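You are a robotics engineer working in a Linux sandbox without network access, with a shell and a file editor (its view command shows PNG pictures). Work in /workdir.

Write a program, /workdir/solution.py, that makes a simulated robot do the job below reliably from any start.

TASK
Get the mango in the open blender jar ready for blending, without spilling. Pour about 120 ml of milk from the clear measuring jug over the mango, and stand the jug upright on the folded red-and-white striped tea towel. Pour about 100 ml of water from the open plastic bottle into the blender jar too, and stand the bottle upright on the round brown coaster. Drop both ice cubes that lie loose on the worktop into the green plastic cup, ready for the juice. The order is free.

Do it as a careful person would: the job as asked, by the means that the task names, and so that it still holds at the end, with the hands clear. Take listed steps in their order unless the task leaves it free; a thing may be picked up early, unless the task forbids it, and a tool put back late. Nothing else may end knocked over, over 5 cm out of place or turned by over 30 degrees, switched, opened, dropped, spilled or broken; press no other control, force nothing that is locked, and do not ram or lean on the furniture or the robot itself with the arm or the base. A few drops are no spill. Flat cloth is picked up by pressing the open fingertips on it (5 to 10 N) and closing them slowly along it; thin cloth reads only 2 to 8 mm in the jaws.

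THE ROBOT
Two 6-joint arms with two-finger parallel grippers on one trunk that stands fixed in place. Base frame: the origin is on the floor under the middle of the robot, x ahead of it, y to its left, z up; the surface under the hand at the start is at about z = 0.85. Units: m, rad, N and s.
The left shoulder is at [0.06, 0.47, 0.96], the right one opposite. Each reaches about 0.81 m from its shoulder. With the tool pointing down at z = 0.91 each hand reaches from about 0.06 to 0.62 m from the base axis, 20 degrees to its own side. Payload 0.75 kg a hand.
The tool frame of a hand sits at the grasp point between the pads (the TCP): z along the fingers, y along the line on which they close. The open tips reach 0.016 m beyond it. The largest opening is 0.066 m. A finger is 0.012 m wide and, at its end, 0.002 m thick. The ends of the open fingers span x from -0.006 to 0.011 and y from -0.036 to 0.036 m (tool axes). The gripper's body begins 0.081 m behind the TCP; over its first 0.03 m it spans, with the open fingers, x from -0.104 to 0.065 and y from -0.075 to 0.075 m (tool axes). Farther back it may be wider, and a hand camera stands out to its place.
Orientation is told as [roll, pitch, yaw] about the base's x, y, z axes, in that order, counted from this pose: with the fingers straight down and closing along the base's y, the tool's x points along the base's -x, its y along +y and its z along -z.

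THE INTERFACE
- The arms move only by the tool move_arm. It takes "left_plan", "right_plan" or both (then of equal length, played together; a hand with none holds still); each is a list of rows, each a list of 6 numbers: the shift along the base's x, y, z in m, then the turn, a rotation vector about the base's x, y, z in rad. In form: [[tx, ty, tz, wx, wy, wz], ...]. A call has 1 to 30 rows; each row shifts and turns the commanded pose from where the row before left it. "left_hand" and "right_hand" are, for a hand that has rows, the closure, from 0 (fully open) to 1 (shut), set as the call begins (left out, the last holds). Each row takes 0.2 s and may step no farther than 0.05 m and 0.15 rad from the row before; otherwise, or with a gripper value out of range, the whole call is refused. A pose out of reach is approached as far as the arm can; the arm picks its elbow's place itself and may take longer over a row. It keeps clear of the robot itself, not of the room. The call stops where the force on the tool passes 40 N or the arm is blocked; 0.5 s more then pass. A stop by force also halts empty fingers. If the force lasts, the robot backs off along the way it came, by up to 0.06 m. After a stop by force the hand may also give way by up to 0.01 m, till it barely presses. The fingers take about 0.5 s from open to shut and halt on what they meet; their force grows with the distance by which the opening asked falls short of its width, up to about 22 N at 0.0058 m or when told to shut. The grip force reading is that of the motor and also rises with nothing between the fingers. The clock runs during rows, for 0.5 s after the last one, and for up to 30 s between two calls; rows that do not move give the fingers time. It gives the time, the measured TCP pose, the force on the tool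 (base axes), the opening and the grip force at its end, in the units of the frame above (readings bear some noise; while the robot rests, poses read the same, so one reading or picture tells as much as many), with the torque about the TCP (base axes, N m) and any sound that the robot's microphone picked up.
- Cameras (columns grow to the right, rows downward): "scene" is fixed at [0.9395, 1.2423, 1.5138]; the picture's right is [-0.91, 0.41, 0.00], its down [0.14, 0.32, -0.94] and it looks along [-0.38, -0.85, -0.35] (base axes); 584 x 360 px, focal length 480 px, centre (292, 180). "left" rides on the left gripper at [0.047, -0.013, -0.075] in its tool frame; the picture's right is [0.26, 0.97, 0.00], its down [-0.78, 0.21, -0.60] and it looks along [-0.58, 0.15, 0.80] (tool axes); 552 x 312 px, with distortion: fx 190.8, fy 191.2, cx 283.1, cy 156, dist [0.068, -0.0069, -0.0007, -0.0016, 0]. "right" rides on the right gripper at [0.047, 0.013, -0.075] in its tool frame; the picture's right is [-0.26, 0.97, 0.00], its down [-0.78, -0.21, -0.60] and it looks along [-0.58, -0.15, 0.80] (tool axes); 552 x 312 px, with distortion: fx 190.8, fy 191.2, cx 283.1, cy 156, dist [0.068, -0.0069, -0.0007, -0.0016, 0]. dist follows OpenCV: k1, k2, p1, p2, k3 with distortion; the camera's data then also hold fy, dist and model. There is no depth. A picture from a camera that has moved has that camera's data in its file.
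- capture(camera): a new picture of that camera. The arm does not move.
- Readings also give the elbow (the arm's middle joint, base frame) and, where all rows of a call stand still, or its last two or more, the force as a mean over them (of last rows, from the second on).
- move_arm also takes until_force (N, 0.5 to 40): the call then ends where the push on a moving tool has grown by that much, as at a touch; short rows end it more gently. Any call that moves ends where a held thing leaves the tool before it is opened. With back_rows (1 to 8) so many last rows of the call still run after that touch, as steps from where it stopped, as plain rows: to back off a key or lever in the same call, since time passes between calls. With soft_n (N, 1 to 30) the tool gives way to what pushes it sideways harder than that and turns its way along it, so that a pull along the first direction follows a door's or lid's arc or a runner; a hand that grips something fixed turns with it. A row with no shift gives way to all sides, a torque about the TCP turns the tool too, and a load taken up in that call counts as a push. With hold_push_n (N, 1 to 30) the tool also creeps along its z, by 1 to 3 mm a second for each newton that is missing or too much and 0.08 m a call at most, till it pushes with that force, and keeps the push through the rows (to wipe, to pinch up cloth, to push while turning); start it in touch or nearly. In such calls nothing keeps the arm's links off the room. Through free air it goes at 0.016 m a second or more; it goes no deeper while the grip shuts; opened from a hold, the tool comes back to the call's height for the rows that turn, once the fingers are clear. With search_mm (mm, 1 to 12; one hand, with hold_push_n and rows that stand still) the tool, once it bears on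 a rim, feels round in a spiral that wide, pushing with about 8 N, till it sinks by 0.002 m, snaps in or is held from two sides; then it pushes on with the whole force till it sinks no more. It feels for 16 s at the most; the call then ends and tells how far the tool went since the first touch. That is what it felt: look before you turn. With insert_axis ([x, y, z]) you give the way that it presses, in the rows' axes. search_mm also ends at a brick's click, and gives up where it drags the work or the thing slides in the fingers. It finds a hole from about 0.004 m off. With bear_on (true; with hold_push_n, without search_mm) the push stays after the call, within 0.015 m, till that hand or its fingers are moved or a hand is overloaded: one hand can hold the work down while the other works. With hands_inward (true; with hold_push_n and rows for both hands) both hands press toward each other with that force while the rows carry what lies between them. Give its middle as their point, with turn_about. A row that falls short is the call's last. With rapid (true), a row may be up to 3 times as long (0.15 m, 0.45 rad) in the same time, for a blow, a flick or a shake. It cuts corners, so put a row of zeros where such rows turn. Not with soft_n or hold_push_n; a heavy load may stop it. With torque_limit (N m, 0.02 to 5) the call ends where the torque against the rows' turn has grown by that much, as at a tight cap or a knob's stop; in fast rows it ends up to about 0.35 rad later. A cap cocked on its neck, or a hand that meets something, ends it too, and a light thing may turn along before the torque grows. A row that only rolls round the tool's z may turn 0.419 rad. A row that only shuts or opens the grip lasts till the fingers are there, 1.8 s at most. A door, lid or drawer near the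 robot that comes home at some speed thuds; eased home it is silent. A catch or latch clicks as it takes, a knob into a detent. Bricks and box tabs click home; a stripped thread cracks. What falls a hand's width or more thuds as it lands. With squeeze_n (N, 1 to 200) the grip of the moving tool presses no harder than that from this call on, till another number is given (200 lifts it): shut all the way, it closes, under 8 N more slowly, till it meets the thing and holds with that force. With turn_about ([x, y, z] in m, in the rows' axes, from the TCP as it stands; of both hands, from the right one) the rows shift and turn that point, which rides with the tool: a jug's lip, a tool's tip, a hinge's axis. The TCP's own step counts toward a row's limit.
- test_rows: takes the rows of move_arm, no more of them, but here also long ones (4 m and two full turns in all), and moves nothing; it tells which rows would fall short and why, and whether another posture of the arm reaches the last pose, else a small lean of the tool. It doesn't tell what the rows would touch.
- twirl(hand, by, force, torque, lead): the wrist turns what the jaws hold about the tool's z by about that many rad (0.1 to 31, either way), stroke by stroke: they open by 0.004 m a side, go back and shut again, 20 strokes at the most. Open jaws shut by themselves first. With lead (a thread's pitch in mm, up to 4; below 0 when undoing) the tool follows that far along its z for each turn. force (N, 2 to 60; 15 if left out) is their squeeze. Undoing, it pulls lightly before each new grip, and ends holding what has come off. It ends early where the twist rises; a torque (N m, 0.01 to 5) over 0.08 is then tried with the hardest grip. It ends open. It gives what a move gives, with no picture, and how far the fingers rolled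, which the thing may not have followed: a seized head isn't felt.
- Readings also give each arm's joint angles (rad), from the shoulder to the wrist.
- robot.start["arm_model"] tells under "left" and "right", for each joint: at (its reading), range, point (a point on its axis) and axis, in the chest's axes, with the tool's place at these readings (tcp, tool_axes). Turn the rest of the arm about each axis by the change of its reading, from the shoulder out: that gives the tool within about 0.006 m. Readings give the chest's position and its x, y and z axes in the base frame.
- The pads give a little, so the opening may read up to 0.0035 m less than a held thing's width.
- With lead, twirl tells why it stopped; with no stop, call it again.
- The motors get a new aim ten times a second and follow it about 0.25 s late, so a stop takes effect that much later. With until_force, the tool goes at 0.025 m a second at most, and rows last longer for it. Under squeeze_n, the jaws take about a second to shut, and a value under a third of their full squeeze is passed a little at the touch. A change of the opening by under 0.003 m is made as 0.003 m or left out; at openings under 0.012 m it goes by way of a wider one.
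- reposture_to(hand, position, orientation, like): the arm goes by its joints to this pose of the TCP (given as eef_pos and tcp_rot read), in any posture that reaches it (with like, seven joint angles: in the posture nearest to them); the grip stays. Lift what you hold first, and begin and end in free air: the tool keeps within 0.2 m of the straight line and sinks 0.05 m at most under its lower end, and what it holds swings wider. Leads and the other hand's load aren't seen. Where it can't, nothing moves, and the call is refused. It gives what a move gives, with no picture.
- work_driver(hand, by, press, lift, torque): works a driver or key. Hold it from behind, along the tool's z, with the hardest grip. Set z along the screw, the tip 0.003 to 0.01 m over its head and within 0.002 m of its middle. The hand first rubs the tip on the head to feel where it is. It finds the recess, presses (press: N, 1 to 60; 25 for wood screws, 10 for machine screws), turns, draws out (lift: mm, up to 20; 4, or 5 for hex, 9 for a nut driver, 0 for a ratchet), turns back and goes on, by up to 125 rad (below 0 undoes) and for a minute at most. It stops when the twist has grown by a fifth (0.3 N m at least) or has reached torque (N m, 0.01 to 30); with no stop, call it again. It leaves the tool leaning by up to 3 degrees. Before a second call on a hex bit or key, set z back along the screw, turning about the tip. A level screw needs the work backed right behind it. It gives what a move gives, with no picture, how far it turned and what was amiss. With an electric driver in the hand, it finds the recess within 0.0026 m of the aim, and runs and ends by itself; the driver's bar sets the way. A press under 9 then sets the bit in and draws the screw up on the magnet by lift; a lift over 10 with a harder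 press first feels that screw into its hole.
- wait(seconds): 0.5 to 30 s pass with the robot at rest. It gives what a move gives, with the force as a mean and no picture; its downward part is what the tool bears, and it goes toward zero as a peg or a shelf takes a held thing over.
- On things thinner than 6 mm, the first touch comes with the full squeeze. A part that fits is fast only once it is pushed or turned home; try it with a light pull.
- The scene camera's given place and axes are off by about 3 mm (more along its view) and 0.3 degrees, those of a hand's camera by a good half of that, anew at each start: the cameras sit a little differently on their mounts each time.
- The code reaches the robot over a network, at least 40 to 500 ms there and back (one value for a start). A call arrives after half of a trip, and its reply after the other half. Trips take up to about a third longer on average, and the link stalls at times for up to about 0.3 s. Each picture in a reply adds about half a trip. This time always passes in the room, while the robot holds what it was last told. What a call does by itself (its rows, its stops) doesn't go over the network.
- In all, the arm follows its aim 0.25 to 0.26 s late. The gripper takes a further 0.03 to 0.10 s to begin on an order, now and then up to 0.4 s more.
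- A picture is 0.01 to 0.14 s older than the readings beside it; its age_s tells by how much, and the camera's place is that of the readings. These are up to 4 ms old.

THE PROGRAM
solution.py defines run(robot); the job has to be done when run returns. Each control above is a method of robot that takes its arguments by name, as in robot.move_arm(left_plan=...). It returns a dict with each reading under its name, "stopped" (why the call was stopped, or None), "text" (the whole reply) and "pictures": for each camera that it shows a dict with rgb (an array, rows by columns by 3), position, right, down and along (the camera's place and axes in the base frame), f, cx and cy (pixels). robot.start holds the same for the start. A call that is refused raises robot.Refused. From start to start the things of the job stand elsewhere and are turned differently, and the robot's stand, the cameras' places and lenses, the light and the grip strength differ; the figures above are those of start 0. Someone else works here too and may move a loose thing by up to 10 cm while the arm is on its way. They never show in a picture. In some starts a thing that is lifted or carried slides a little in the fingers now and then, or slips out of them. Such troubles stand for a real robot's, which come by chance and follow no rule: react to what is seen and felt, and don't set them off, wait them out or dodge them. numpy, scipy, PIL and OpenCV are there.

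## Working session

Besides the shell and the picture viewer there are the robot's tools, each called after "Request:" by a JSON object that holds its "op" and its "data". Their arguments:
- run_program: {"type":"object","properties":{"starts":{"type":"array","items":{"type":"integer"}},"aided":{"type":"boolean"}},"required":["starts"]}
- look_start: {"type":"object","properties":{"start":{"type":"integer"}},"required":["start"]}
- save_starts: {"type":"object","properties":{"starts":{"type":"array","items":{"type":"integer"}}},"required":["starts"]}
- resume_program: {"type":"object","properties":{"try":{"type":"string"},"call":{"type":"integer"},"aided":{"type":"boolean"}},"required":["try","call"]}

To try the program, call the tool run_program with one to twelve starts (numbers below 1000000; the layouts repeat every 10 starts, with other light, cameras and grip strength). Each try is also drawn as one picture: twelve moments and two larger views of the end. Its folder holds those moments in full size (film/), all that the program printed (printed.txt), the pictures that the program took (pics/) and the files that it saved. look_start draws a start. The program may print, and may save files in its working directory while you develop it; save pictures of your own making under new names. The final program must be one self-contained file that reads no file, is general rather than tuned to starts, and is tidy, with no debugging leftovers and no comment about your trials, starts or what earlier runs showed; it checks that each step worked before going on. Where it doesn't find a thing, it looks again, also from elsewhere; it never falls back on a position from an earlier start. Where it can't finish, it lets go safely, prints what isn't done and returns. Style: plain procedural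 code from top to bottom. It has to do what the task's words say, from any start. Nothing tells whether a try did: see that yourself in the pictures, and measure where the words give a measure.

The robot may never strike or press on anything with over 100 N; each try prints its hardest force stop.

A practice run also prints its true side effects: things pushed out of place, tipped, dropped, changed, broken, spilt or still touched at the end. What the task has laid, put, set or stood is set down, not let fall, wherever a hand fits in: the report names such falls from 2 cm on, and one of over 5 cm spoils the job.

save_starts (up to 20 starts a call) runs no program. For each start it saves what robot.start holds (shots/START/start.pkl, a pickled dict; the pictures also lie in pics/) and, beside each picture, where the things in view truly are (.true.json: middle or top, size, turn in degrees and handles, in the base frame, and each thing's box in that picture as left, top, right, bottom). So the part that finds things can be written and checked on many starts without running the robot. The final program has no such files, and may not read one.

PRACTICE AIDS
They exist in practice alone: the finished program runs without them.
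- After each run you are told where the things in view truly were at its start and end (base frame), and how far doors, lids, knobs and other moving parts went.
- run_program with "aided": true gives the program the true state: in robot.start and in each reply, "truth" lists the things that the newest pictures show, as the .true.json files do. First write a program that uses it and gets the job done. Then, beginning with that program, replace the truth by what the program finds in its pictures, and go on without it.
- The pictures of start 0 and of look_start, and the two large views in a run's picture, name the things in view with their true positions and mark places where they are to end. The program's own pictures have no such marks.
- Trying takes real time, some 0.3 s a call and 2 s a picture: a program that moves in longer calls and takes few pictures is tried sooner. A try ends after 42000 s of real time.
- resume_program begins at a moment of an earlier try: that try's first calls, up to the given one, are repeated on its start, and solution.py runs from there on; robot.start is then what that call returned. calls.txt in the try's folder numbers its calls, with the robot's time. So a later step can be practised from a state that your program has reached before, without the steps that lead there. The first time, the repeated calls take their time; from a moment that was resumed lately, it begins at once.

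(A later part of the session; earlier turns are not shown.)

Request:
{"op": "run_program", "data": {"starts": [30,31,32,33,34,35,36,37,38,39], "aided": false}}

```text
start 30: the program ran to its end; ended at 423 s after 283 calls; force stops 0; side effects: none; picture: runs/021_start30/film.png
truly, at the start (base frame, m): measuring jug middle [0.304, -0.139, 0.922], turned 98.0 degrees; blender jar middle [0.48, 0.076, 0.966], turned -90.0 degrees; folded tea towel middle [0.611, -0.185, 0.858], turned 92.0 degrees; water bottle middle [0.462, 0.243, 0.956], turned 5.0 degrees; coaster middle [0.423, 0.491, 0.853], turned 80.0 degrees; plastic cup middle [0.305, 0.044, 0.9], turned 18.0 degrees; ice cube middle [0.285, 0.258, 0.861], turned 46.0 degrees; tea strainer middle [0.35, -0.4, 0.874], turned -90.0 degrees; drinking glass middle [0.55, -0.5, 0.912], turned -30.0 degrees; drinking glass middle [0.54, -0.37, 0.912], turned -50.0 degrees; spoon middle [0.29, 0.8, 0.859], turned -90.0 degrees; mango middle [0.618, 0.448, 0.883], turned -28.0 degrees; mango piece middle [0.485, 0.12, 0.989], turned -16.0 degrees; mango piece middle [0.456, 0.115, 0.952], turned -101.0 degrees
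truly, at the end (base frame, m): measuring jug middle [0.601, -0.167, 0.939], turned 141.0 degrees; blender jar middle [0.48, 0.076, 0.966], turned -90.0 degrees; folded tea towel middle [0.613, -0.188, 0.858], turned 93.0 degrees; water bottle middle [0.426, 0.485, 0.962], turned 114.0 degrees; coaster middle [0.423, 0.491, 0.853], turned 80.0 degrees; plastic cup middle [0.305, 0.044, 0.9], turned 18.0 degrees; tea strainer middle [0.35, -0.4, 0.874], turned -90.0 degrees; drinking glass middle [0.55, -0.5, 0.912], turned -30.0 degrees; drinking glass middle [0.54, -0.37, 0.912], turned -50.0 degrees; mango middle [0.618, 0.448, 0.883], turned -28.0 degrees; mango piece middle [0.485, 0.12, 0.989], turned -15.0 degrees
truly, parts that move: blender speed dial turns from 0 (shut) to 120 (open) degrees: 0 at the start, 0 to 0 on the way, 0 at the end; drive coupling turns from 0 (shut) to 360 (open) degrees: -0 at the start, -0 to -0 on the way, -0 at the end; pulse button slides from 0 (shut) to 3 (open) mm: -0 at the start, -0 to -0 on the way, -0 at the end; top counter drawer slides from 0 (shut) to 475 (open) mm: 0 at the start, 0 to 0 on the way, 0 at the end; safety pin slides from 0 (shut) to 5 (open) mm: -0 at the start, -0 to -0 on the way, -0 at the end; left counter cupboard door turns from 0 (shut) to 108 (open) degrees: 0 at the start, 0 to 0 on the way, 0 at the end
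Poured 97 ml of water.
Poured 117 ml of milk.
Done.

start 31: the program ran to its end; ended at 415 s after 271 calls; force stops 0; side effects: none; picture: runs/021_start31/film.png
truly, at the start (base frame, m): measuring jug middle [0.281, -0.243, 0.922], turned 84.0 degrees; blender jar middle [0.48, 0.026, 0.966], turned -90.0 degrees; folded tea towel middle [0.629, -0.236, 0.858], turned -174.0 degrees; water bottle middle [0.368, 0.204, 0.956], turned -117.0 degrees; coaster middle [0.353, 0.357, 0.853], turned 163.0 degrees; plastic cup middle [0.26, 0.033, 0.9], turned -3.0 degrees; tea strainer middle [0.35, -0.45, 0.874], turned -90.0 degrees; drinking glass middle [0.54, -0.42, 0.912], turned -50.0 degrees; drinking glass middle [0.55, -0.55, 0.912], turned -30.0 degrees; spoon middle [0.29, 0.75, 0.859], turned -90.0 degrees; mango middle [0.618, 0.398, 0.883], turned -28.0 degrees; mango middle [0.65, 0.477, 0.884], turned -20.0 degrees
truly, at the end (base frame, m): measuring jug middle [0.606, -0.235, 0.939], turned 140.0 degrees; blender jar middle [0.48, 0.026, 0.966], turned -90.0 degrees; folded tea towel middle [0.631, -0.239, 0.858], turned -173.0 degrees; water bottle middle [0.349, 0.353, 0.962], turned -141.0 degrees; coaster middle [0.353, 0.357, 0.853], turned 163.0 degrees; plastic cup middle [0.259, 0.034, 0.9], turned -3.0 degrees; ice cube middle [0.252, 0.027, 0.884], turned -165.0 degrees; tea strainer middle [0.35, -0.45, 0.874], turned -90.0 degrees; drinking glass middle [0.54, -0.42, 0.912], turned -50.0 degrees; drinking glass middle [0.55, -0.55, 0.912], turned -30.0 degrees; mango middle [0.618, 0.398, 0.883], turned -28.0 degrees; mango middle [0.65, 0.477, 0.884], turned -20.0 degrees
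truly, parts that move: blender speed dial turns from 0 (shut) to 120 (open) degrees: 0 at the start, 0 to 0 on the way, 0 at the end; drive coupling turns from 0 (shut) to 360 (open) degrees: -0 at the start, -0 to -0 on the way, -0 at the end; pulse button slides from 0 (shut) to 3 (open) mm: -0 at the start, -0 to -0 on the way, -0 at the end; safety pin slides from 0 (shut) to 5 (open) mm: -0 at the start, -0 to -0 on the way, -0 at the end
Poured 98 ml of water.
Poured 120 ml of milk.
Done.

start 32: the program ran to its end; ended at 434 s after 300 calls; force stops 0; side effects: none; picture: runs/021_start32/film.png
truly, at the start (base frame, m): measuring jug middle [0.317, -0.246, 0.922], turned 158.0 degrees; blender jar middle [0.48, -0.024, 0.966], turned -90.0 degrees; folded tea towel middle [0.563, -0.227, 0.858], turned 100.0 degrees; water bottle middle [0.422, 0.174, 0.956], turned 18.0 degrees; coaster middle [0.334, 0.359, 0.853], turned -72.0 degrees; plastic cup middle [0.352, -0.067, 0.9], turned 172.0 degrees; tea strainer middle [0.35, -0.5, 0.874], turned -90.0 degrees; drinking glass middle [0.54, -0.47, 0.912], turned -50.0 degrees; spoon middle [0.29, 0.7, 0.859], turned -90.0 degrees; drinking glass middle [0.55, -0.6, 0.912], turned -30.0 degrees; mango middle [0.618, 0.348, 0.883], turned -28.0 degrees
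truly, at the end (base frame, m): measuring jug middle [0.549, -0.206, 0.939], turned 163.0 degrees; blender jar middle [0.48, -0.024, 0.966], turned -90.0 degrees; folded tea towel middle [0.568, -0.23, 0.858], turned 101.0 degrees; water bottle middle [0.333, 0.357, 0.962], turned -19.0 degrees; coaster middle [0.334, 0.359, 0.853], turned -72.0 degrees; plastic cup middle [0.352, -0.066, 0.9], turned 172.0 degrees; tea strainer middle [0.35, -0.5, 0.874], turned -90.0 degrees; drinking glass middle [0.54, -0.47, 0.912], turned -50.0 degrees; drinking glass middle [0.55, -0.6, 0.912], turned -30.0 degrees; mango middle [0.618, 0.348, 0.883], turned -28.0 degrees
truly, parts that move: blender speed dial turns from 0 (shut) to 120 (open) degrees: 0 at the start, 0 to 0 on the way, 0 at the end; drive coupling turns from 0 (shut) to 360 (open) degrees: -0 at the start, -0 to -0 on the way, -0 at the end; pulse button slides from 0 (shut) to 3 (open) mm: -0 at the start, -0 to -0 on the way, -0 at the end; left counter cupboard door turns from 0 (shut) to 108 (open) degrees: 0 at the start, 0 to 0 on the way, 0 at the end
Poured 104 ml of water.
Poured 120 ml of milk.
Done.

start 33: the program ran to its end; ended at 415 s after 287 calls; force stops 0; side effects: none; picture: runs/021_start33/film.png
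truly, at the start (base frame, m): measuring jug middle [0.322, -0.177, 0.922], turned -31.0 degrees; blender jar middle [0.48, 0.026, 0.966], turned -90.0 degrees; folded tea towel middle [0.636, -0.227, 0.858], turned -28.0 degrees; water bottle middle [0.413, 0.212, 0.956], turned 171.0 degrees; coaster middle [0.401, 0.352, 0.853], turned -44.0 degrees; plastic cup middle [0.263, 0.0, 0.9], turned 11.0 degrees; tea strainer middle [0.35, -0.45, 0.874], turned -90.0 degrees; drinking glass middle [0.54, -0.42, 0.912], turned -50.0 degrees; drinking glass middle [0.55, -0.55, 0.912], turned -30.0 degrees; spoon middle [0.29, 0.75, 0.859], turned -90.0 degrees; mango middle [0.618, 0.398, 0.883], turned -28.0 degrees; mango middle [0.65, 0.477, 0.884], turned -20.0 degrees
truly, at the end (base frame, m): measuring jug middle [0.629, -0.242, 0.939], turned -122.0 degrees; blender jar middle [0.48, 0.026, 0.966], turned -90.0 degrees; folded tea towel middle [0.637, -0.222, 0.858], turned -29.0 degrees; water bottle middle [0.404, 0.356, 0.962], turned -99.0 degrees; coaster middle [0.401, 0.352, 0.853], turned -44.0 degrees; plastic cup middle [0.264, 0.001, 0.9], turned 12.0 degrees; tea strainer middle [0.35, -0.45, 0.874], turned -90.0 degrees; drinking glass middle [0.54, -0.42, 0.912], turned -50.0 degrees; drinking glass middle [0.55, -0.55, 0.912], turned -30.0 degrees; mango middle [0.618, 0.398, 0.883], turned -28.0 degrees
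truly, parts that move: blender speed dial turns from 0 (shut) to 120 (open) degrees: 0 at the start, 0 to 0 on the way, 0 at the end; drive coupling turns from 0 (shut) to 360 (open) degrees: -0 at the start, -0 to -0 on the way, -0 at the end; pulse button slides from 0 (shut) to 3 (open) mm: -0 at the start, -0 to -0 on the way, -0 at the end; safety pin slides from 0 (shut) to 5 (open) mm: -0 at the start, -0 to -0 on the way, -0 at the end
Poured 102 ml of water.
Poured 120 ml of milk.
Done.

start 34: the program ran to its end; ended at 440 s after 291 calls; force stops 0; side effects: none; picture: runs/021_start34/film.png
truly, at the start (base frame, m): measuring jug middle [0.358, -0.237, 0.922], turned 97.0 degrees; blender jar middle [0.53, -0.024, 0.966], turned -90.0 degrees; folded tea towel middle [0.583, -0.259, 0.858], turned 158.0 degrees; water bottle middle [0.446, 0.186, 0.956], turned 44.0 degrees; coaster middle [0.377, 0.353, 0.853], turned 87.0 degrees; plastic cup middle [0.334, -0.065, 0.9], turned 106.0 degrees; ice cube middle [0.293, 0.191, 0.861], turned 111.0 degrees; tea strainer middle [0.4, -0.5, 0.874], turned -90.0 degrees; spoon middle [0.34, 0.7, 0.859], turned -90.0 degrees; drinking glass middle [0.59, -0.47, 0.912], turned -50.0 degrees; drinking glass middle [0.6, -0.6, 0.912], turned -30.0 degrees
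truly, at the end (base frame, m): measuring jug middle [0.578, -0.232, 0.939], turned 114.0 degrees; blender jar middle [0.53, -0.024, 0.966], turned -90.0 degrees; folded tea towel middle [0.583, -0.264, 0.858], turned 159.0 degrees; water bottle middle [0.38, 0.36, 0.962], turned 134.0 degrees; coaster middle [0.377, 0.353, 0.853], turned 87.0 degrees; plastic cup middle [0.334, -0.067, 0.9], turned 106.0 degrees; tea strainer middle [0.4, -0.5, 0.874], turned -90.0 degrees; drinking glass middle [0.59, -0.47, 0.912], turned -50.0 degrees; drinking glass middle [0.6, -0.6, 0.912], turned -30.0 degrees
truly, parts that move: blender speed dial turns from 0 (shut) to 120 (open) degrees: 0 at the start, 0 to 0 on the way, 0 at the end; pulse button slides from 0 (shut) to 3 (open) mm: -0 at the start, -0 to -0 on the way, -0 at the end; drive coupling turns from 0 (shut) to 360 (open) degrees: -0 at the start, -0 to -0 on the way, -0 at the end; left counter cupboard door turns from 0 (shut) to 108 (open) degrees: 0 at the start, 0 to 0 on the way, 0 at the end
Poured 102 ml of water.
Poured 120 ml of milk.
Done.

start 35: the program ran to its end; ended at 517 s after 321 calls; force stops 0; side effects: none; picture: runs/021_start35/film.png
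truly, at the start (base frame, m): measuring jug middle [0.349, -0.271, 0.922], turned -40.0 degrees; blender jar middle [0.48, -0.024, 0.966], turned -90.0 degrees; folded tea towel middle [0.637, -0.223, 0.858], turned 90.0 degrees; water bottle middle [0.395, 0.132, 0.956], turned 179.0 degrees; coaster middle [0.383, 0.294, 0.853], turned 97.0 degrees; plastic cup middle [0.268, -0.092, 0.9], turned 55.0 degrees; ice cube middle [0.382, -0.035, 0.861], turned 164.0 degrees; tea strainer middle [0.35, -0.5, 0.874], turned -90.0 degrees; drinking glass middle [0.54, -0.47, 0.912], turned -50.0 degrees; spoon middle [0.29, 0.7, 0.859], turned -90.0 degrees; drinking glass middle [0.55, -0.6, 0.912], turned -30.0 degrees; mango middle [0.618, 0.348, 0.883], turned -28.0 degrees; mango middle [0.65, 0.427, 0.884], turned -20.0 degrees
truly, at the end (base frame, m): measuring jug middle [0.641, -0.255, 0.939], turned -93.0 degrees; blender jar middle [0.484, -0.027, 0.966], turned -86.0 degrees; folded tea towel middle [0.639, -0.222, 0.858], turned 91.0 degrees; water bottle middle [0.383, 0.297, 0.962], turned -110.0 degrees; coaster middle [0.383, 0.294, 0.853], turned 97.0 degrees; plastic cup middle [0.268, -0.092, 0.9], turned 55.0 degrees; tea strainer middle [0.35, -0.5, 0.874], turned -90.0 degrees; drinking glass middle [0.54, -0.47, 0.912], turned -50.0 degrees; drinking glass middle [0.55, -0.6, 0.912], turned -30.0 degrees; mango middle [0.618, 0.348, 0.883], turned -28.0 degrees; mango middle [0.65, 0.427, 0.884], turned -20.0 degrees
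truly, parts that move: blender speed dial turns from 0 (shut) to 120 (open) degrees: 0 at the start, 0 to 0 on the way, 0 at the end; drive coupling turns from 0 (shut) to 360 (open) degrees: -0 at the start, -0 to -0 on the way, -0 at the end; pulse button slides from 0 (shut) to 3 (open) mm: -0 at the start, -0 to -0 on the way, -0 at the end; safety pin slides from 0 (shut) to 5 (open) mm: -0 at the start, -0 to -0 on the way, -0 at the end; left counter cupboard door turns from 0 (shut) to 108 (open) degrees: 0 at the start, 0 to 0 on the way, 0 at the end
Poured 102 ml of water.
Trouble: the jug isn't found.
Trouble: the jug isn't found.
Trouble: the jug isn't found.
Trouble: the jug isn't found.
Poured 119 ml of milk.
Not done: standing the jug on the towel.

start 36: the program ran to its end; ended at 379 s after 279 calls; force stops 0; side effects: none; picture: runs/021_start36/film.png
truly, at the start (base frame, m): measuring jug middle [0.367, -0.157, 0.922], turned 173.0 degrees; blender jar middle [0.53, 0.026, 0.966], turned -90.0 degrees; folded tea towel middle [0.689, -0.245, 0.858], turned 175.0 degrees; water bottle middle [0.359, 0.315, 0.956], turned 171.0 degrees; coaster middle [0.47, 0.32, 0.853], turned -90.0 degrees; ice cube middle [0.32, 0.214, 0.861], turned -107.0 degrees; plastic cup middle [0.341, 0.027, 0.9], turned -77.0 degrees; ice cube middle [0.405, 0.213, 0.861], turned 173.0 degrees; tea strainer middle [0.4, -0.45, 0.874], turned -90.0 degrees; drinking glass middle [0.59, -0.42, 0.912], turned -50.0 degrees; spoon middle [0.34, 0.75, 0.859], turned -90.0 degrees; drinking glass middle [0.6, -0.55, 0.912], turned -30.0 degrees
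truly, at the end (base frame, m): measuring jug middle [0.678, -0.217, 0.939], turned 99.0 degrees; blender jar middle [0.53, 0.026, 0.966], turned -90.0 degrees; folded tea towel middle [0.691, -0.249, 0.858], turned 175.0 degrees; water bottle middle [0.47, 0.321, 0.962], turned 152.0 degrees; coaster middle [0.47, 0.32, 0.853], turned -90.0 degrees; plastic cup middle [0.341, 0.025, 0.9], turned -77.0 degrees; tea strainer middle [0.4, -0.45, 0.874], turned -90.0 degrees; drinking glass middle [0.59, -0.42, 0.912], turned -50.0 degrees; drinking glass middle [0.6, -0.55, 0.912], turned -30.0 degrees
truly, parts that move: blender speed dial turns from 0 (shut) to 120 (open) degrees: 0 at the start, 0 to 0 on the way, 0 at the end; pulse button slides from 0 (shut) to 3 (open) mm: -0 at the start, -0 to -0 on the way, -0 at the end; drive coupling turns from 0 (shut) to 360 (open) degrees: -0 at the start, -0 to -0 on the way, -0 at the end; safety pin slides from 0 (shut) to 5 (open) mm: -0 at the start, -0 to -0 on the way, -0 at the end
Poured 105 ml of water.
Poured 117 ml of milk.
Done.

start 37: the program ran to its end; ended at 475 s after 297 calls; force stops 0; side effects: none; picture: runs/021_start37/film.png
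truly, at the start (base frame, m): measuring jug middle [0.352, -0.216, 0.922], turned 130.0 degrees; blender jar middle [0.53, 0.026, 0.966], turned -90.0 degrees; folded tea towel middle [0.661, -0.212, 0.858], turned 98.0 degrees; water bottle middle [0.338, 0.222, 0.956], turned -136.0 degrees; coaster middle [0.413, 0.404, 0.853], turned 92.0 degrees; ice cube middle [0.359, 0.084, 0.861], turned 13.0 degrees; plastic cup middle [0.392, -0.016, 0.9], turned -178.0 degrees; tea strainer middle [0.4, -0.45, 0.874], turned -90.0 degrees; spoon middle [0.34, 0.75, 0.859], turned -90.0 degrees; drinking glass middle [0.59, -0.42, 0.912], turned -50.0 degrees; drinking glass middle [0.6, -0.55, 0.912], turned -30.0 degrees
truly, at the end (base frame, m): measuring jug middle [0.646, -0.202, 0.939], turned 152.0 degrees; blender jar middle [0.53, 0.026, 0.966], turned -90.0 degrees; folded tea towel middle [0.663, -0.218, 0.858], turned 100.0 degrees; water bottle middle [0.411, 0.4, 0.962], turned -76.0 degrees; coaster middle [0.413, 0.404, 0.853], turned 92.0 degrees; ice cube middle [0.398, -0.024, 0.865], turned 39.0 degrees; plastic cup middle [0.391, -0.015, 0.9], turned -178.0 degrees; tea strainer middle [0.4, -0.45, 0.874], turned -90.0 degrees; drinking glass middle [0.59, -0.42, 0.912], turned -50.0 degrees; drinking glass middle [0.6, -0.55, 0.912], turned -30.0 degrees
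truly, parts that move: blender speed dial turns from 0 (shut) to 120 (open) degrees: 0 at the start, 0 to 0 on the way, 0 at the end; drive coupling turns from 0 (shut) to 360 (open) degrees: -0 at the start, -0 to -0 on the way, -0 at the end; pulse button slides from 0 (shut) to 3 (open) mm: -0 at the start, -0 to -0 on the way, -0 at the end; top counter drawer slides from 0 (shut) to 475 (open) mm: 0 at the start, 0 to 0 on the way, 0 at the end; left counter cupboard door turns from 0 (shut) to 108 (open) degrees: 0 at the start, 0 to 0 on the way, 0 at the end
Poured 101 ml of water.
Poured 120 ml of milk.
Done.

start 38: the program ran to its end; ended at 418 s after 276 calls; force stops 0; side effects: none; picture: runs/021_start38/film.png
truly, at the start (base frame, m): measuring jug middle [0.313, -0.346, 0.922], turned -9.0 degrees; blender jar middle [0.48, -0.074, 0.966], turned -90.0 degrees; folded tea towel middle [0.613, -0.318, 0.858], turned -159.0 degrees; water bottle middle [0.391, 0.158, 0.956], turned 136.0 degrees; coaster middle [0.408, 0.344, 0.853], turned -21.0 degrees; plastic cup middle [0.319, -0.079, 0.9], turned -109.0 degrees; tea strainer middle [0.35, -0.55, 0.874], turned -90.0 degrees; spoon middle [0.29, 0.65, 0.859], turned -90.0 degrees; drinking glass middle [0.54, -0.52, 0.912], turned -50.0 degrees; drinking glass middle [0.55, -0.65, 0.912], turned -30.0 degrees; mango piece middle [0.586, 0.649, 0.867], turned -60.0 degrees
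truly, at the end (base frame, m): measuring jug middle [0.594, -0.338, 0.939], turned -124.0 degrees; blender jar middle [0.48, -0.074, 0.966], turned -90.0 degrees; folded tea towel middle [0.617, -0.308, 0.858], turned -160.0 degrees; water bottle middle [0.409, 0.35, 0.962], turned -144.0 degrees; coaster middle [0.408, 0.344, 0.853], turned -21.0 degrees; plastic cup middle [0.319, -0.082, 0.9], turned -108.0 degrees; tea strainer middle [0.35, -0.55, 0.874], turned -90.0 degrees; drinking glass middle [0.54, -0.52, 0.912], turned -50.0 degrees; drinking glass middle [0.55, -0.65, 0.912], turned -30.0 degrees
truly, parts that move: blender speed dial turns from 0 (shut) to 120 (open) degrees: 0 at the start, 0 to 0 on the way, 0 at the end; pulse button slides from 0 (shut) to 3 (open) mm: -0 at the start, -0 to -0 on the way, -0 at the end; drive coupling turns from 0 (shut) to 360 (open) degrees: -0 at the start, -0 to -0 on the way, -0 at the end; top counter drawer slides from 0 (shut) to 475 (open) mm: 0 at the start, 0 to 0 on the way, 0 at the end
Poured 98 ml of water.
Poured 120 ml of milk.
Done.

start 39: the program ran to its end; ended at 395 s after 282 calls; force stops 0; side effects: none; picture: runs/021_start39/film.png
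truly, at the start (base frame, m): measuring jug middle [0.328, -0.222, 0.922], turned 124.0 degrees; blender jar middle [0.48, 0.026, 0.966], turned -90.0 degrees; folded tea towel middle [0.567, -0.239, 0.858], turned -94.0 degrees; water bottle middle [0.283, 0.34, 0.956], turned -97.0 degrees; coaster middle [0.417, 0.383, 0.853], turned 173.0 degrees; ice cube middle [0.348, 0.246, 0.861], turned 176.0 degrees; plastic cup middle [0.287, 0.022, 0.9], turned 137.0 degrees; ice cube middle [0.379, 0.197, 0.861], turned 45.0 degrees; tea strainer middle [0.35, -0.45, 0.874], turned -90.0 degrees; drinking glass middle [0.54, -0.42, 0.912], turned -50.0 degrees; drinking glass middle [0.55, -0.55, 0.912], turned -30.0 degrees; spoon middle [0.29, 0.75, 0.859], turned -90.0 degrees; mango middle [0.618, 0.398, 0.883], turned -28.0 degrees; mango middle [0.65, 0.477, 0.884], turned -20.0 degrees
truly, at the end (base frame, m): measuring jug middle [0.565, -0.221, 0.939], turned 103.0 degrees; blender jar middle [0.48, 0.026, 0.966], turned -90.0 degrees; folded tea towel middle [0.564, -0.248, 0.858], turned -93.0 degrees; water bottle middle [0.418, 0.385, 0.962], turned -67.0 degrees; coaster middle [0.417, 0.383, 0.853], turned 173.0 degrees; plastic cup middle [0.287, 0.022, 0.9], turned 137.0 degrees; ice cube middle [0.299, 0.028, 0.887], turned 171.0 degrees; tea strainer middle [0.35, -0.45, 0.874], turned -90.0 degrees; drinking glass middle [0.54, -0.42, 0.912], turned -50.0 degrees; drinking glass middle [0.55, -0.55, 0.912], turned -30.0 degrees; mango middle [0.618, 0.398, 0.883], turned -28.0 degrees
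truly, parts that move: blender speed dial turns from 0 (shut) to 120 (open) degrees: 0 at the start, 0 to 0 on the way, 0 at the end; drive coupling turns from 0 (shut) to 360 (open) degrees: -0 at the start, -0 to -0 on the way, -0 at the end; pulse button slides from 0 (shut) to 3 (open) mm: -0 at the start, -0 to -0 on the way, -0 at the end; safety pin slides from 0 (shut) to 5 (open) mm: -0 at the start, -0 to -0 on the way, -0 at the end
Poured 102 ml of water.
Poured 122 ml of milk.
Done.
```

```bash
cd /workdir; cat dev/anom.sh; ls runs/021_start35 | head; sed -n '/grip right 0 ->/,$p' runs/021_start35/log.txt | grep -v "level " | cut -c1-190 | head -90; cat /tmp/v1.py
```

```text
#!/bin/bash
# anom.sh runprefix : unusual lines in the logs
for d in /workdir/runs/$1*; do echo "== $(basename $d) $(tail -1 $d/log.txt)"; grep -E "TROUBLE|REFUSED|STOPPED|TRUE MOVE|SOUND|place\? .* False|recognise .* False|touch False|Traceback" $d/log.txt | cut -c1-${2:-150}; grep -E "grip (left|right) 0 " $d/log.txt | awk '{printf "%s:%s ", $1, $7}'; echo; grep "TRUE ICE" $d/log.txt | awk '{printf "%s:%s%s%s ", $1,$5,$6,$7}'; echo; done
calls.txt
film
film.png
log.pkl
log.txt
pics
printed.txt
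solution.py
137  235.4 grip right 0 -> 0.0096 25.2
142  243.5 left -> its rest cost 0.00 gap 0.000 [-0.  -0.3  1.6  0.   1.9 -0. ] cpu 0.1
145  249.0 right -> the jar cost 1.33 gap 0.017 [ 0.4  0.3  1.  -0.   0.7 -0.2] cpu 0.1
146  251.0 left -> a view of the jar cost 0.22 gap 0.111 [ 0.7  0.1  1.2  0.2  1.4 -0.3] cpu 0.0
147  251.0 in place? jar True 0.71[no truth] 0.71[no truth] 0.70[no truth] 0.11[no truth]
149  253.6 in place? jar True 0.70[no truth] 0.70[no truth] 0.73[no truth] 0.16[no truth]
186  314.7 left -> its rest cost 0.00 gap 0.000 [-0.  -0.3  1.6  0.   1.9 -0. ] cpu 0.0
187  317.0 right -> the towel cost 0.37 gap 0.045 [ 0.5  0.3  1.6 -1.2  0.8  1.6] cpu 0.0
188  319.2 left -> a view of the towel cost 2.14 gap 0.039 [ 0.3  0.5  1.   0.8  1.2 -1.2] cpu 0.0
189  319.2 in place? towel True 0.65[no truth] 0.65[no truth] 0.65[no truth] 0.65[no truth]
196  329.2 touch True 50.8 mm above plan [('2.1', [])]
197  331.0 grip right 0.038 -> 0.0384 0.0
199  335.9 grip right 0.066 -> 0.066 0.1
200  338.0 left -> its rest cost 0.00 gap 0.000 [-0.  -0.3  1.6  0.   1.9 -0. ] cpu 0.0
201  340.2 right -> a view of the jug cost 0.58 gap 0.077 [ 0.6  0.2  1.2 -0.3  1.3  0.6] cpu 0.0
202  340.2 recognise jug 1 False [no truth] of 0.14[no truth]] 0.12[no truth]] 0.10[no truth]] 0.10[no truth]]
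203  342.6 right -> a view of the jug cost 0.56 gap 0.098 [ 0.2  0.2  1.3  0.2  1.3 -0.5] cpu 0.0
204  342.6 recognise jug 2 False [no truth] of 0.09[no truth]] 0.07[no truth]] 0.06[no truth]] 0.08[no truth]]
205  344.8 right -> a view of the jug cost 1.04 gap 0.217 [ 0.1 -0.1  1.2  0.3  1.6 -0.5] cpu 0.0
206  344.8 recognise jug 3 False [no truth] of 0.10[no truth]] 0.10[no truth]] 0.07[no truth]] 0.08[no truth]]
207  347.2 right -> a view of the jug cost 1.08 gap 0.058 [-0.1  0.2  1.6  0.8  1.1 -1.4] cpu 0.0
208  347.2 recognise jug 3 False [no truth] of 0.13[no truth]] 0.16[no truth]] 0.08[no truth]] 0.13[no truth]]
209  350.2 right -> a view of the jug cost 1.24 gap 0.137 [ 0.5 -0.4  2.1 -0.2  0.6  0.3] cpu 0.0
210  350.2 recognise jug 3 False [no truth] of 0.13[no truth]] 0.13[no truth]] 0.10[no truth]] 0.08[no truth]]
211  352.4 grip left 0.066 -> 0.0658 0.1
212  354.1 grip right 0.066 -> 0.066 0.0
213  356.1 right -> a view of the jug cost 0.49 gap 0.111 [ 0.4  0.1  1.3 -0.   1.2  0.1] cpu 0.0
214  356.1 recognise jug 1 False [no truth] of 0.14[no truth]] 0.16[no truth]] 0.13[no truth]] 0.11[no truth]]
215  358.6 right -> a view of the jug cost 0.68 gap 0.084 [-0.   0.2  1.3  0.6  1.3 -1.1] cpu 0.0
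216  358.6 recognise jug 2 False [no truth] of 0.12[no truth]] 0.07[no truth]] 0.10[no truth]] 0.08[no truth]]
217  360.8 right -> a view of the jug cost 1.11 gap 0.217 [ 0.1 -0.1  1.2  0.3  1.6 -0.5] cpu 0.0
218  360.8 recognise jug 3 False [no truth] of 0.12[no truth]] 0.16[no truth]] 0.08[no truth]] 0.07[no truth]]
219  363.8 right -> a view of the jug cost 1.10 gap 0.043 [ 1.   0.3  1.1 -0.6  1.6  1.3] cpu 0.0
220  363.8 recognise jug 3 False [no truth] of 0.11[no truth]] 0.07[no truth]] 0.04[no truth]] 0.07[no truth]]
221  365.9 right -> a view of the jug cost 1.09 gap 0.176 [ 0.8  0.   1.  -0.4  1.7  0.7] cpu 0.0
222  365.9 recognise jug 3 False [no truth] of 0.12[no truth]] 0.07[no truth]] 0.06[no truth]] 0.12[no truth]]
223  368.2 grip left 0.066 -> 0.0658 0.0
224  369.9 grip right 0.066 -> 0.066 0.0
225  371.4 right -> a view of the jug cost 0.42 gap 0.077 [ 0.6  0.2  1.2 -0.3  1.3  0.6] cpu 0.0
226  371.4 recognise jug 1 False [no truth] of 0.13[no truth]] 0.12[no truth]] 0.10[no truth]] 0.06[no truth]]
227  373.8 right -> a view of the jug cost 0.55 gap 0.098 [ 0.2  0.2  1.3  0.2  1.3 -0.5] cpu 0.0
228  373.8 recognise jug 2 False [no truth] of 0.10[no truth]] 0.12[no truth]] 0.06[no truth]] 0.05[no truth]]
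229  375.9 right -> a view of the jug cost 1.04 gap 0.217 [ 0.1 -0.1  1.2  0.3  1.6 -0.5] cpu 0.0
230  375.9 recognise jug 3 False [no truth] of 0.10[no truth]] 0.11[no truth]] 0.07[no truth]] 0.10[no truth]]
231  378.2 right -> a view of the jug cost 1.08 gap 0.058 [-0.1  0.2  1.6  0.8  1.1 -1.4] cpu 0.0
232  378.2 recognise jug 3 False [no truth] of 0.14[no truth]] 0.15[no truth]] 0.07[no truth]] 0.07[no truth]]
233  381.2 right -> a view of the jug cost 1.24 gap 0.137 [ 0.5 -0.4  2.1 -0.2  0.6  0.3] cpu 0.0
234  381.2 recognise jug 3 False [no truth] of 0.13[no truth]] 0.05[no truth]] 0.11[no truth]] 0.13[no truth]]
235  383.4 grip left 0.066 -> 0.0658 0.1
236  385.1 grip right 0.066 -> 0.066 0.0
237  387.1 right -> a view of the jug cost 0.50 gap 0.111 [ 0.4  0.1  1.3 -0.   1.2  0.1] cpu 0.0
238  387.1 recognise jug 1 False [no truth] of 0.14[no truth]] 0.15[no truth]] 0.07[no truth]] 0.09[no truth]]
239  389.6 right -> a view of the jug cost 0.68 gap 0.084 [-0.   0.2  1.3  0.6  1.3 -1.1] cpu 0.0
240  389.6 recognise jug 2 False [no truth] of 0.12[no truth]] 0.06[no truth]] 0.08[no truth]] 0.08[no truth]]
241  391.7 right -> a view of the jug cost 1.11 gap 0.217 [ 0.1 -0.1  1.2  0.3  1.6 -0.5] cpu 0.0
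242  391.7 recognise jug 3 False [no truth] of 0.12[no truth]] 0.16[no truth]] 0.08[no truth]] 0.08[no truth]]
243  394.8 right -> a view of the jug cost 1.09 gap 0.043 [ 1.   0.3  1.1 -0.6  1.6  1.3] cpu 0.0
244  394.8 recognise jug 3 False [no truth] of 0.11[no truth]] 0.07[no truth]] 0.06[no truth]] 0.07[no truth]]
245  397.0 right -> a view of the jug cost 1.09 gap 0.176 [ 0.8  0.   1.  -0.4  1.7  0.7] cpu 0.0
246  397.0 recognise jug 3 False [no truth] of 0.12[no truth]] 0.12[no truth]] 0.07[no truth]] 0.05[no truth]]
247  399.3 grip left 0.066 -> 0.0658 0.0
248  400.9 grip right 0.066 -> 0.066 0.0
249  405.3 right -> a view of the cup cost 0.19 gap 0.113 [1.1 0.2 1.2 0.  1.8 0.8] cpu 0.0
250  405.3 recognise cup 1 True [no truth] of 0.96[no truth] 0.96[no truth] 0.96[no truth] 0.96[no truth]
251  407.4 right -> a view of the ice cube 2 cost 0.25 gap 0.057 [ 1.3  0.4  1.2 -0.1  1.3  0.2] cpu 0.0
252  407.4 recognise ice cube 2 1 True [no truth] of 1.00[no truth] 1.00[no truth] 0.17[no truth] 0.15[no truth]
253  409.9 right -> the ice cube 2 cost 0.25 gap 0.028 [ 1.2  0.5  1.1  0.   1.3 -0.2] cpu 0.0
255  411.3 in place? ice cube 2 True 1.00[no truth] 1.00[no truth] 0.22[no truth] 0.31[no truth]
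256  413.2 grip right 0.046 -> 0.0461 0.1
263  425.8 grip right 0 -> 0.0223 9.6
267  432.2 right -> the cup cost 0.14 gap 0.071 [ 1.1  0.1  1.5 -0.   1.5  0. ] cpu 0.1
268  432.2 in place? cup True 0.43[no truth] 0.43[no truth] 0.42[no truth] 0.43[no truth]
275  443.8 grip right 0.033299999999999996 -> 0.0334 0.1
282  454.9 grip right 0.066 -> 0.066 0.1
283  456.3 right -> a view of the cup cost 0.11 gap 0.113 [1.1 0.2 1.2 0.  1.8 0. ] cpu 0.0
285  460.2 right -> a view of the cup cost 0.07 gap 0.113 [1.1 0.2 1.2 0.  1.8 0. ] cpu 0.0
286  460.2 recognise cup 1 True [no truth] of 0.21[no truth] 0.17[no truth] 0.27[no truth] 0.94[no truth] 0.95[no truth] 0.95[no truth] 0.95[no truth]
287  462.3 right -> a view of the ice cube 1 cost 0.48 gap 0.081 [ 0.9  0.2  1.4  0.   1.4 -0.1] cpu 0.0
288  462.3 recognise ice cube 1 1 True [no truth] of 1.00[no truth] 1.00[no truth] 0.17[no truth] 0.13[no truth]
289  467.4 right -> the ice cube 1 cost 4.83 gap 0.003 [0.9 0.5 1.2 0.1 1.3 2.8] cpu 0.0
290  467.4 in place? ice cube 1 True 1.00[no truth] 1.00[no truth] 0.38[no truth] 0.27[no truth]
291  470.0 grip right 0.046 -> 0.0461 0.0
298  482.7 grip right 0 -> 0.0223 9.4
301  487.8 right -> the cup cost 0.24 gap 0.090 [ 1.1  0.4  1.2 -0.   1.6  2.5] cpu 0.0
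302  487.8 in place? cup True 0.35[no truth] 0.34[no truth] 0.35[no truth] 0.35[no truth]
309  499.1 grip right 0.033299999999999996 -> 0.0334 0.1
314  508.1 grip right 0.066 -> 0.066 0.0
315  509.4 right -> a view of the cup cost 0.22 gap 0.113 [1.1 0.3 1.1 0.  1.8 2.2] cpu 0.0
317  511.8 right -> a view of the ice cost 0.52 gap 0.043 [ 1.5  0.5  1.1 -0.5  1.6  1.8] cpu 0.0
321  517.1 right -> its rest cost 0.00 gap 0.000 [-0.  -0.3  1.6  0.   1.9 -0. ] cpu 0.1
exec(open('/workdir/dev/lib.py').read())
ims=[]
for a in sys.argv[1:]:
    run,n,name=a.split(':');D,V=load_run(glob.glob('/workdir/runs/'+run)[0]);r=V[int(n)];v=r['view'];name=name.replace('_',' ');k=kind_of(name)
    f=fit([v],k,r['things'][name]['at']);im=draw(v,k,f['at'],f['heading'],1.5)
    T=feet(r['reply'].get('truth'),k);e=min([(f['at']-t[0])[:2]*1000 for t in T],key=np.linalg.norm,default=np.zeros(2))
    cv2.putText(im,'%s %.2f err %s prior %s'%(a,f['score'],e.round(),((r['things'][name]['at']-f['at'])[:2]*1000).round()),(5,18),0,.6,(255,255,0),2);ims.append(im)
save(ims,'/tmp/o1.png')
```

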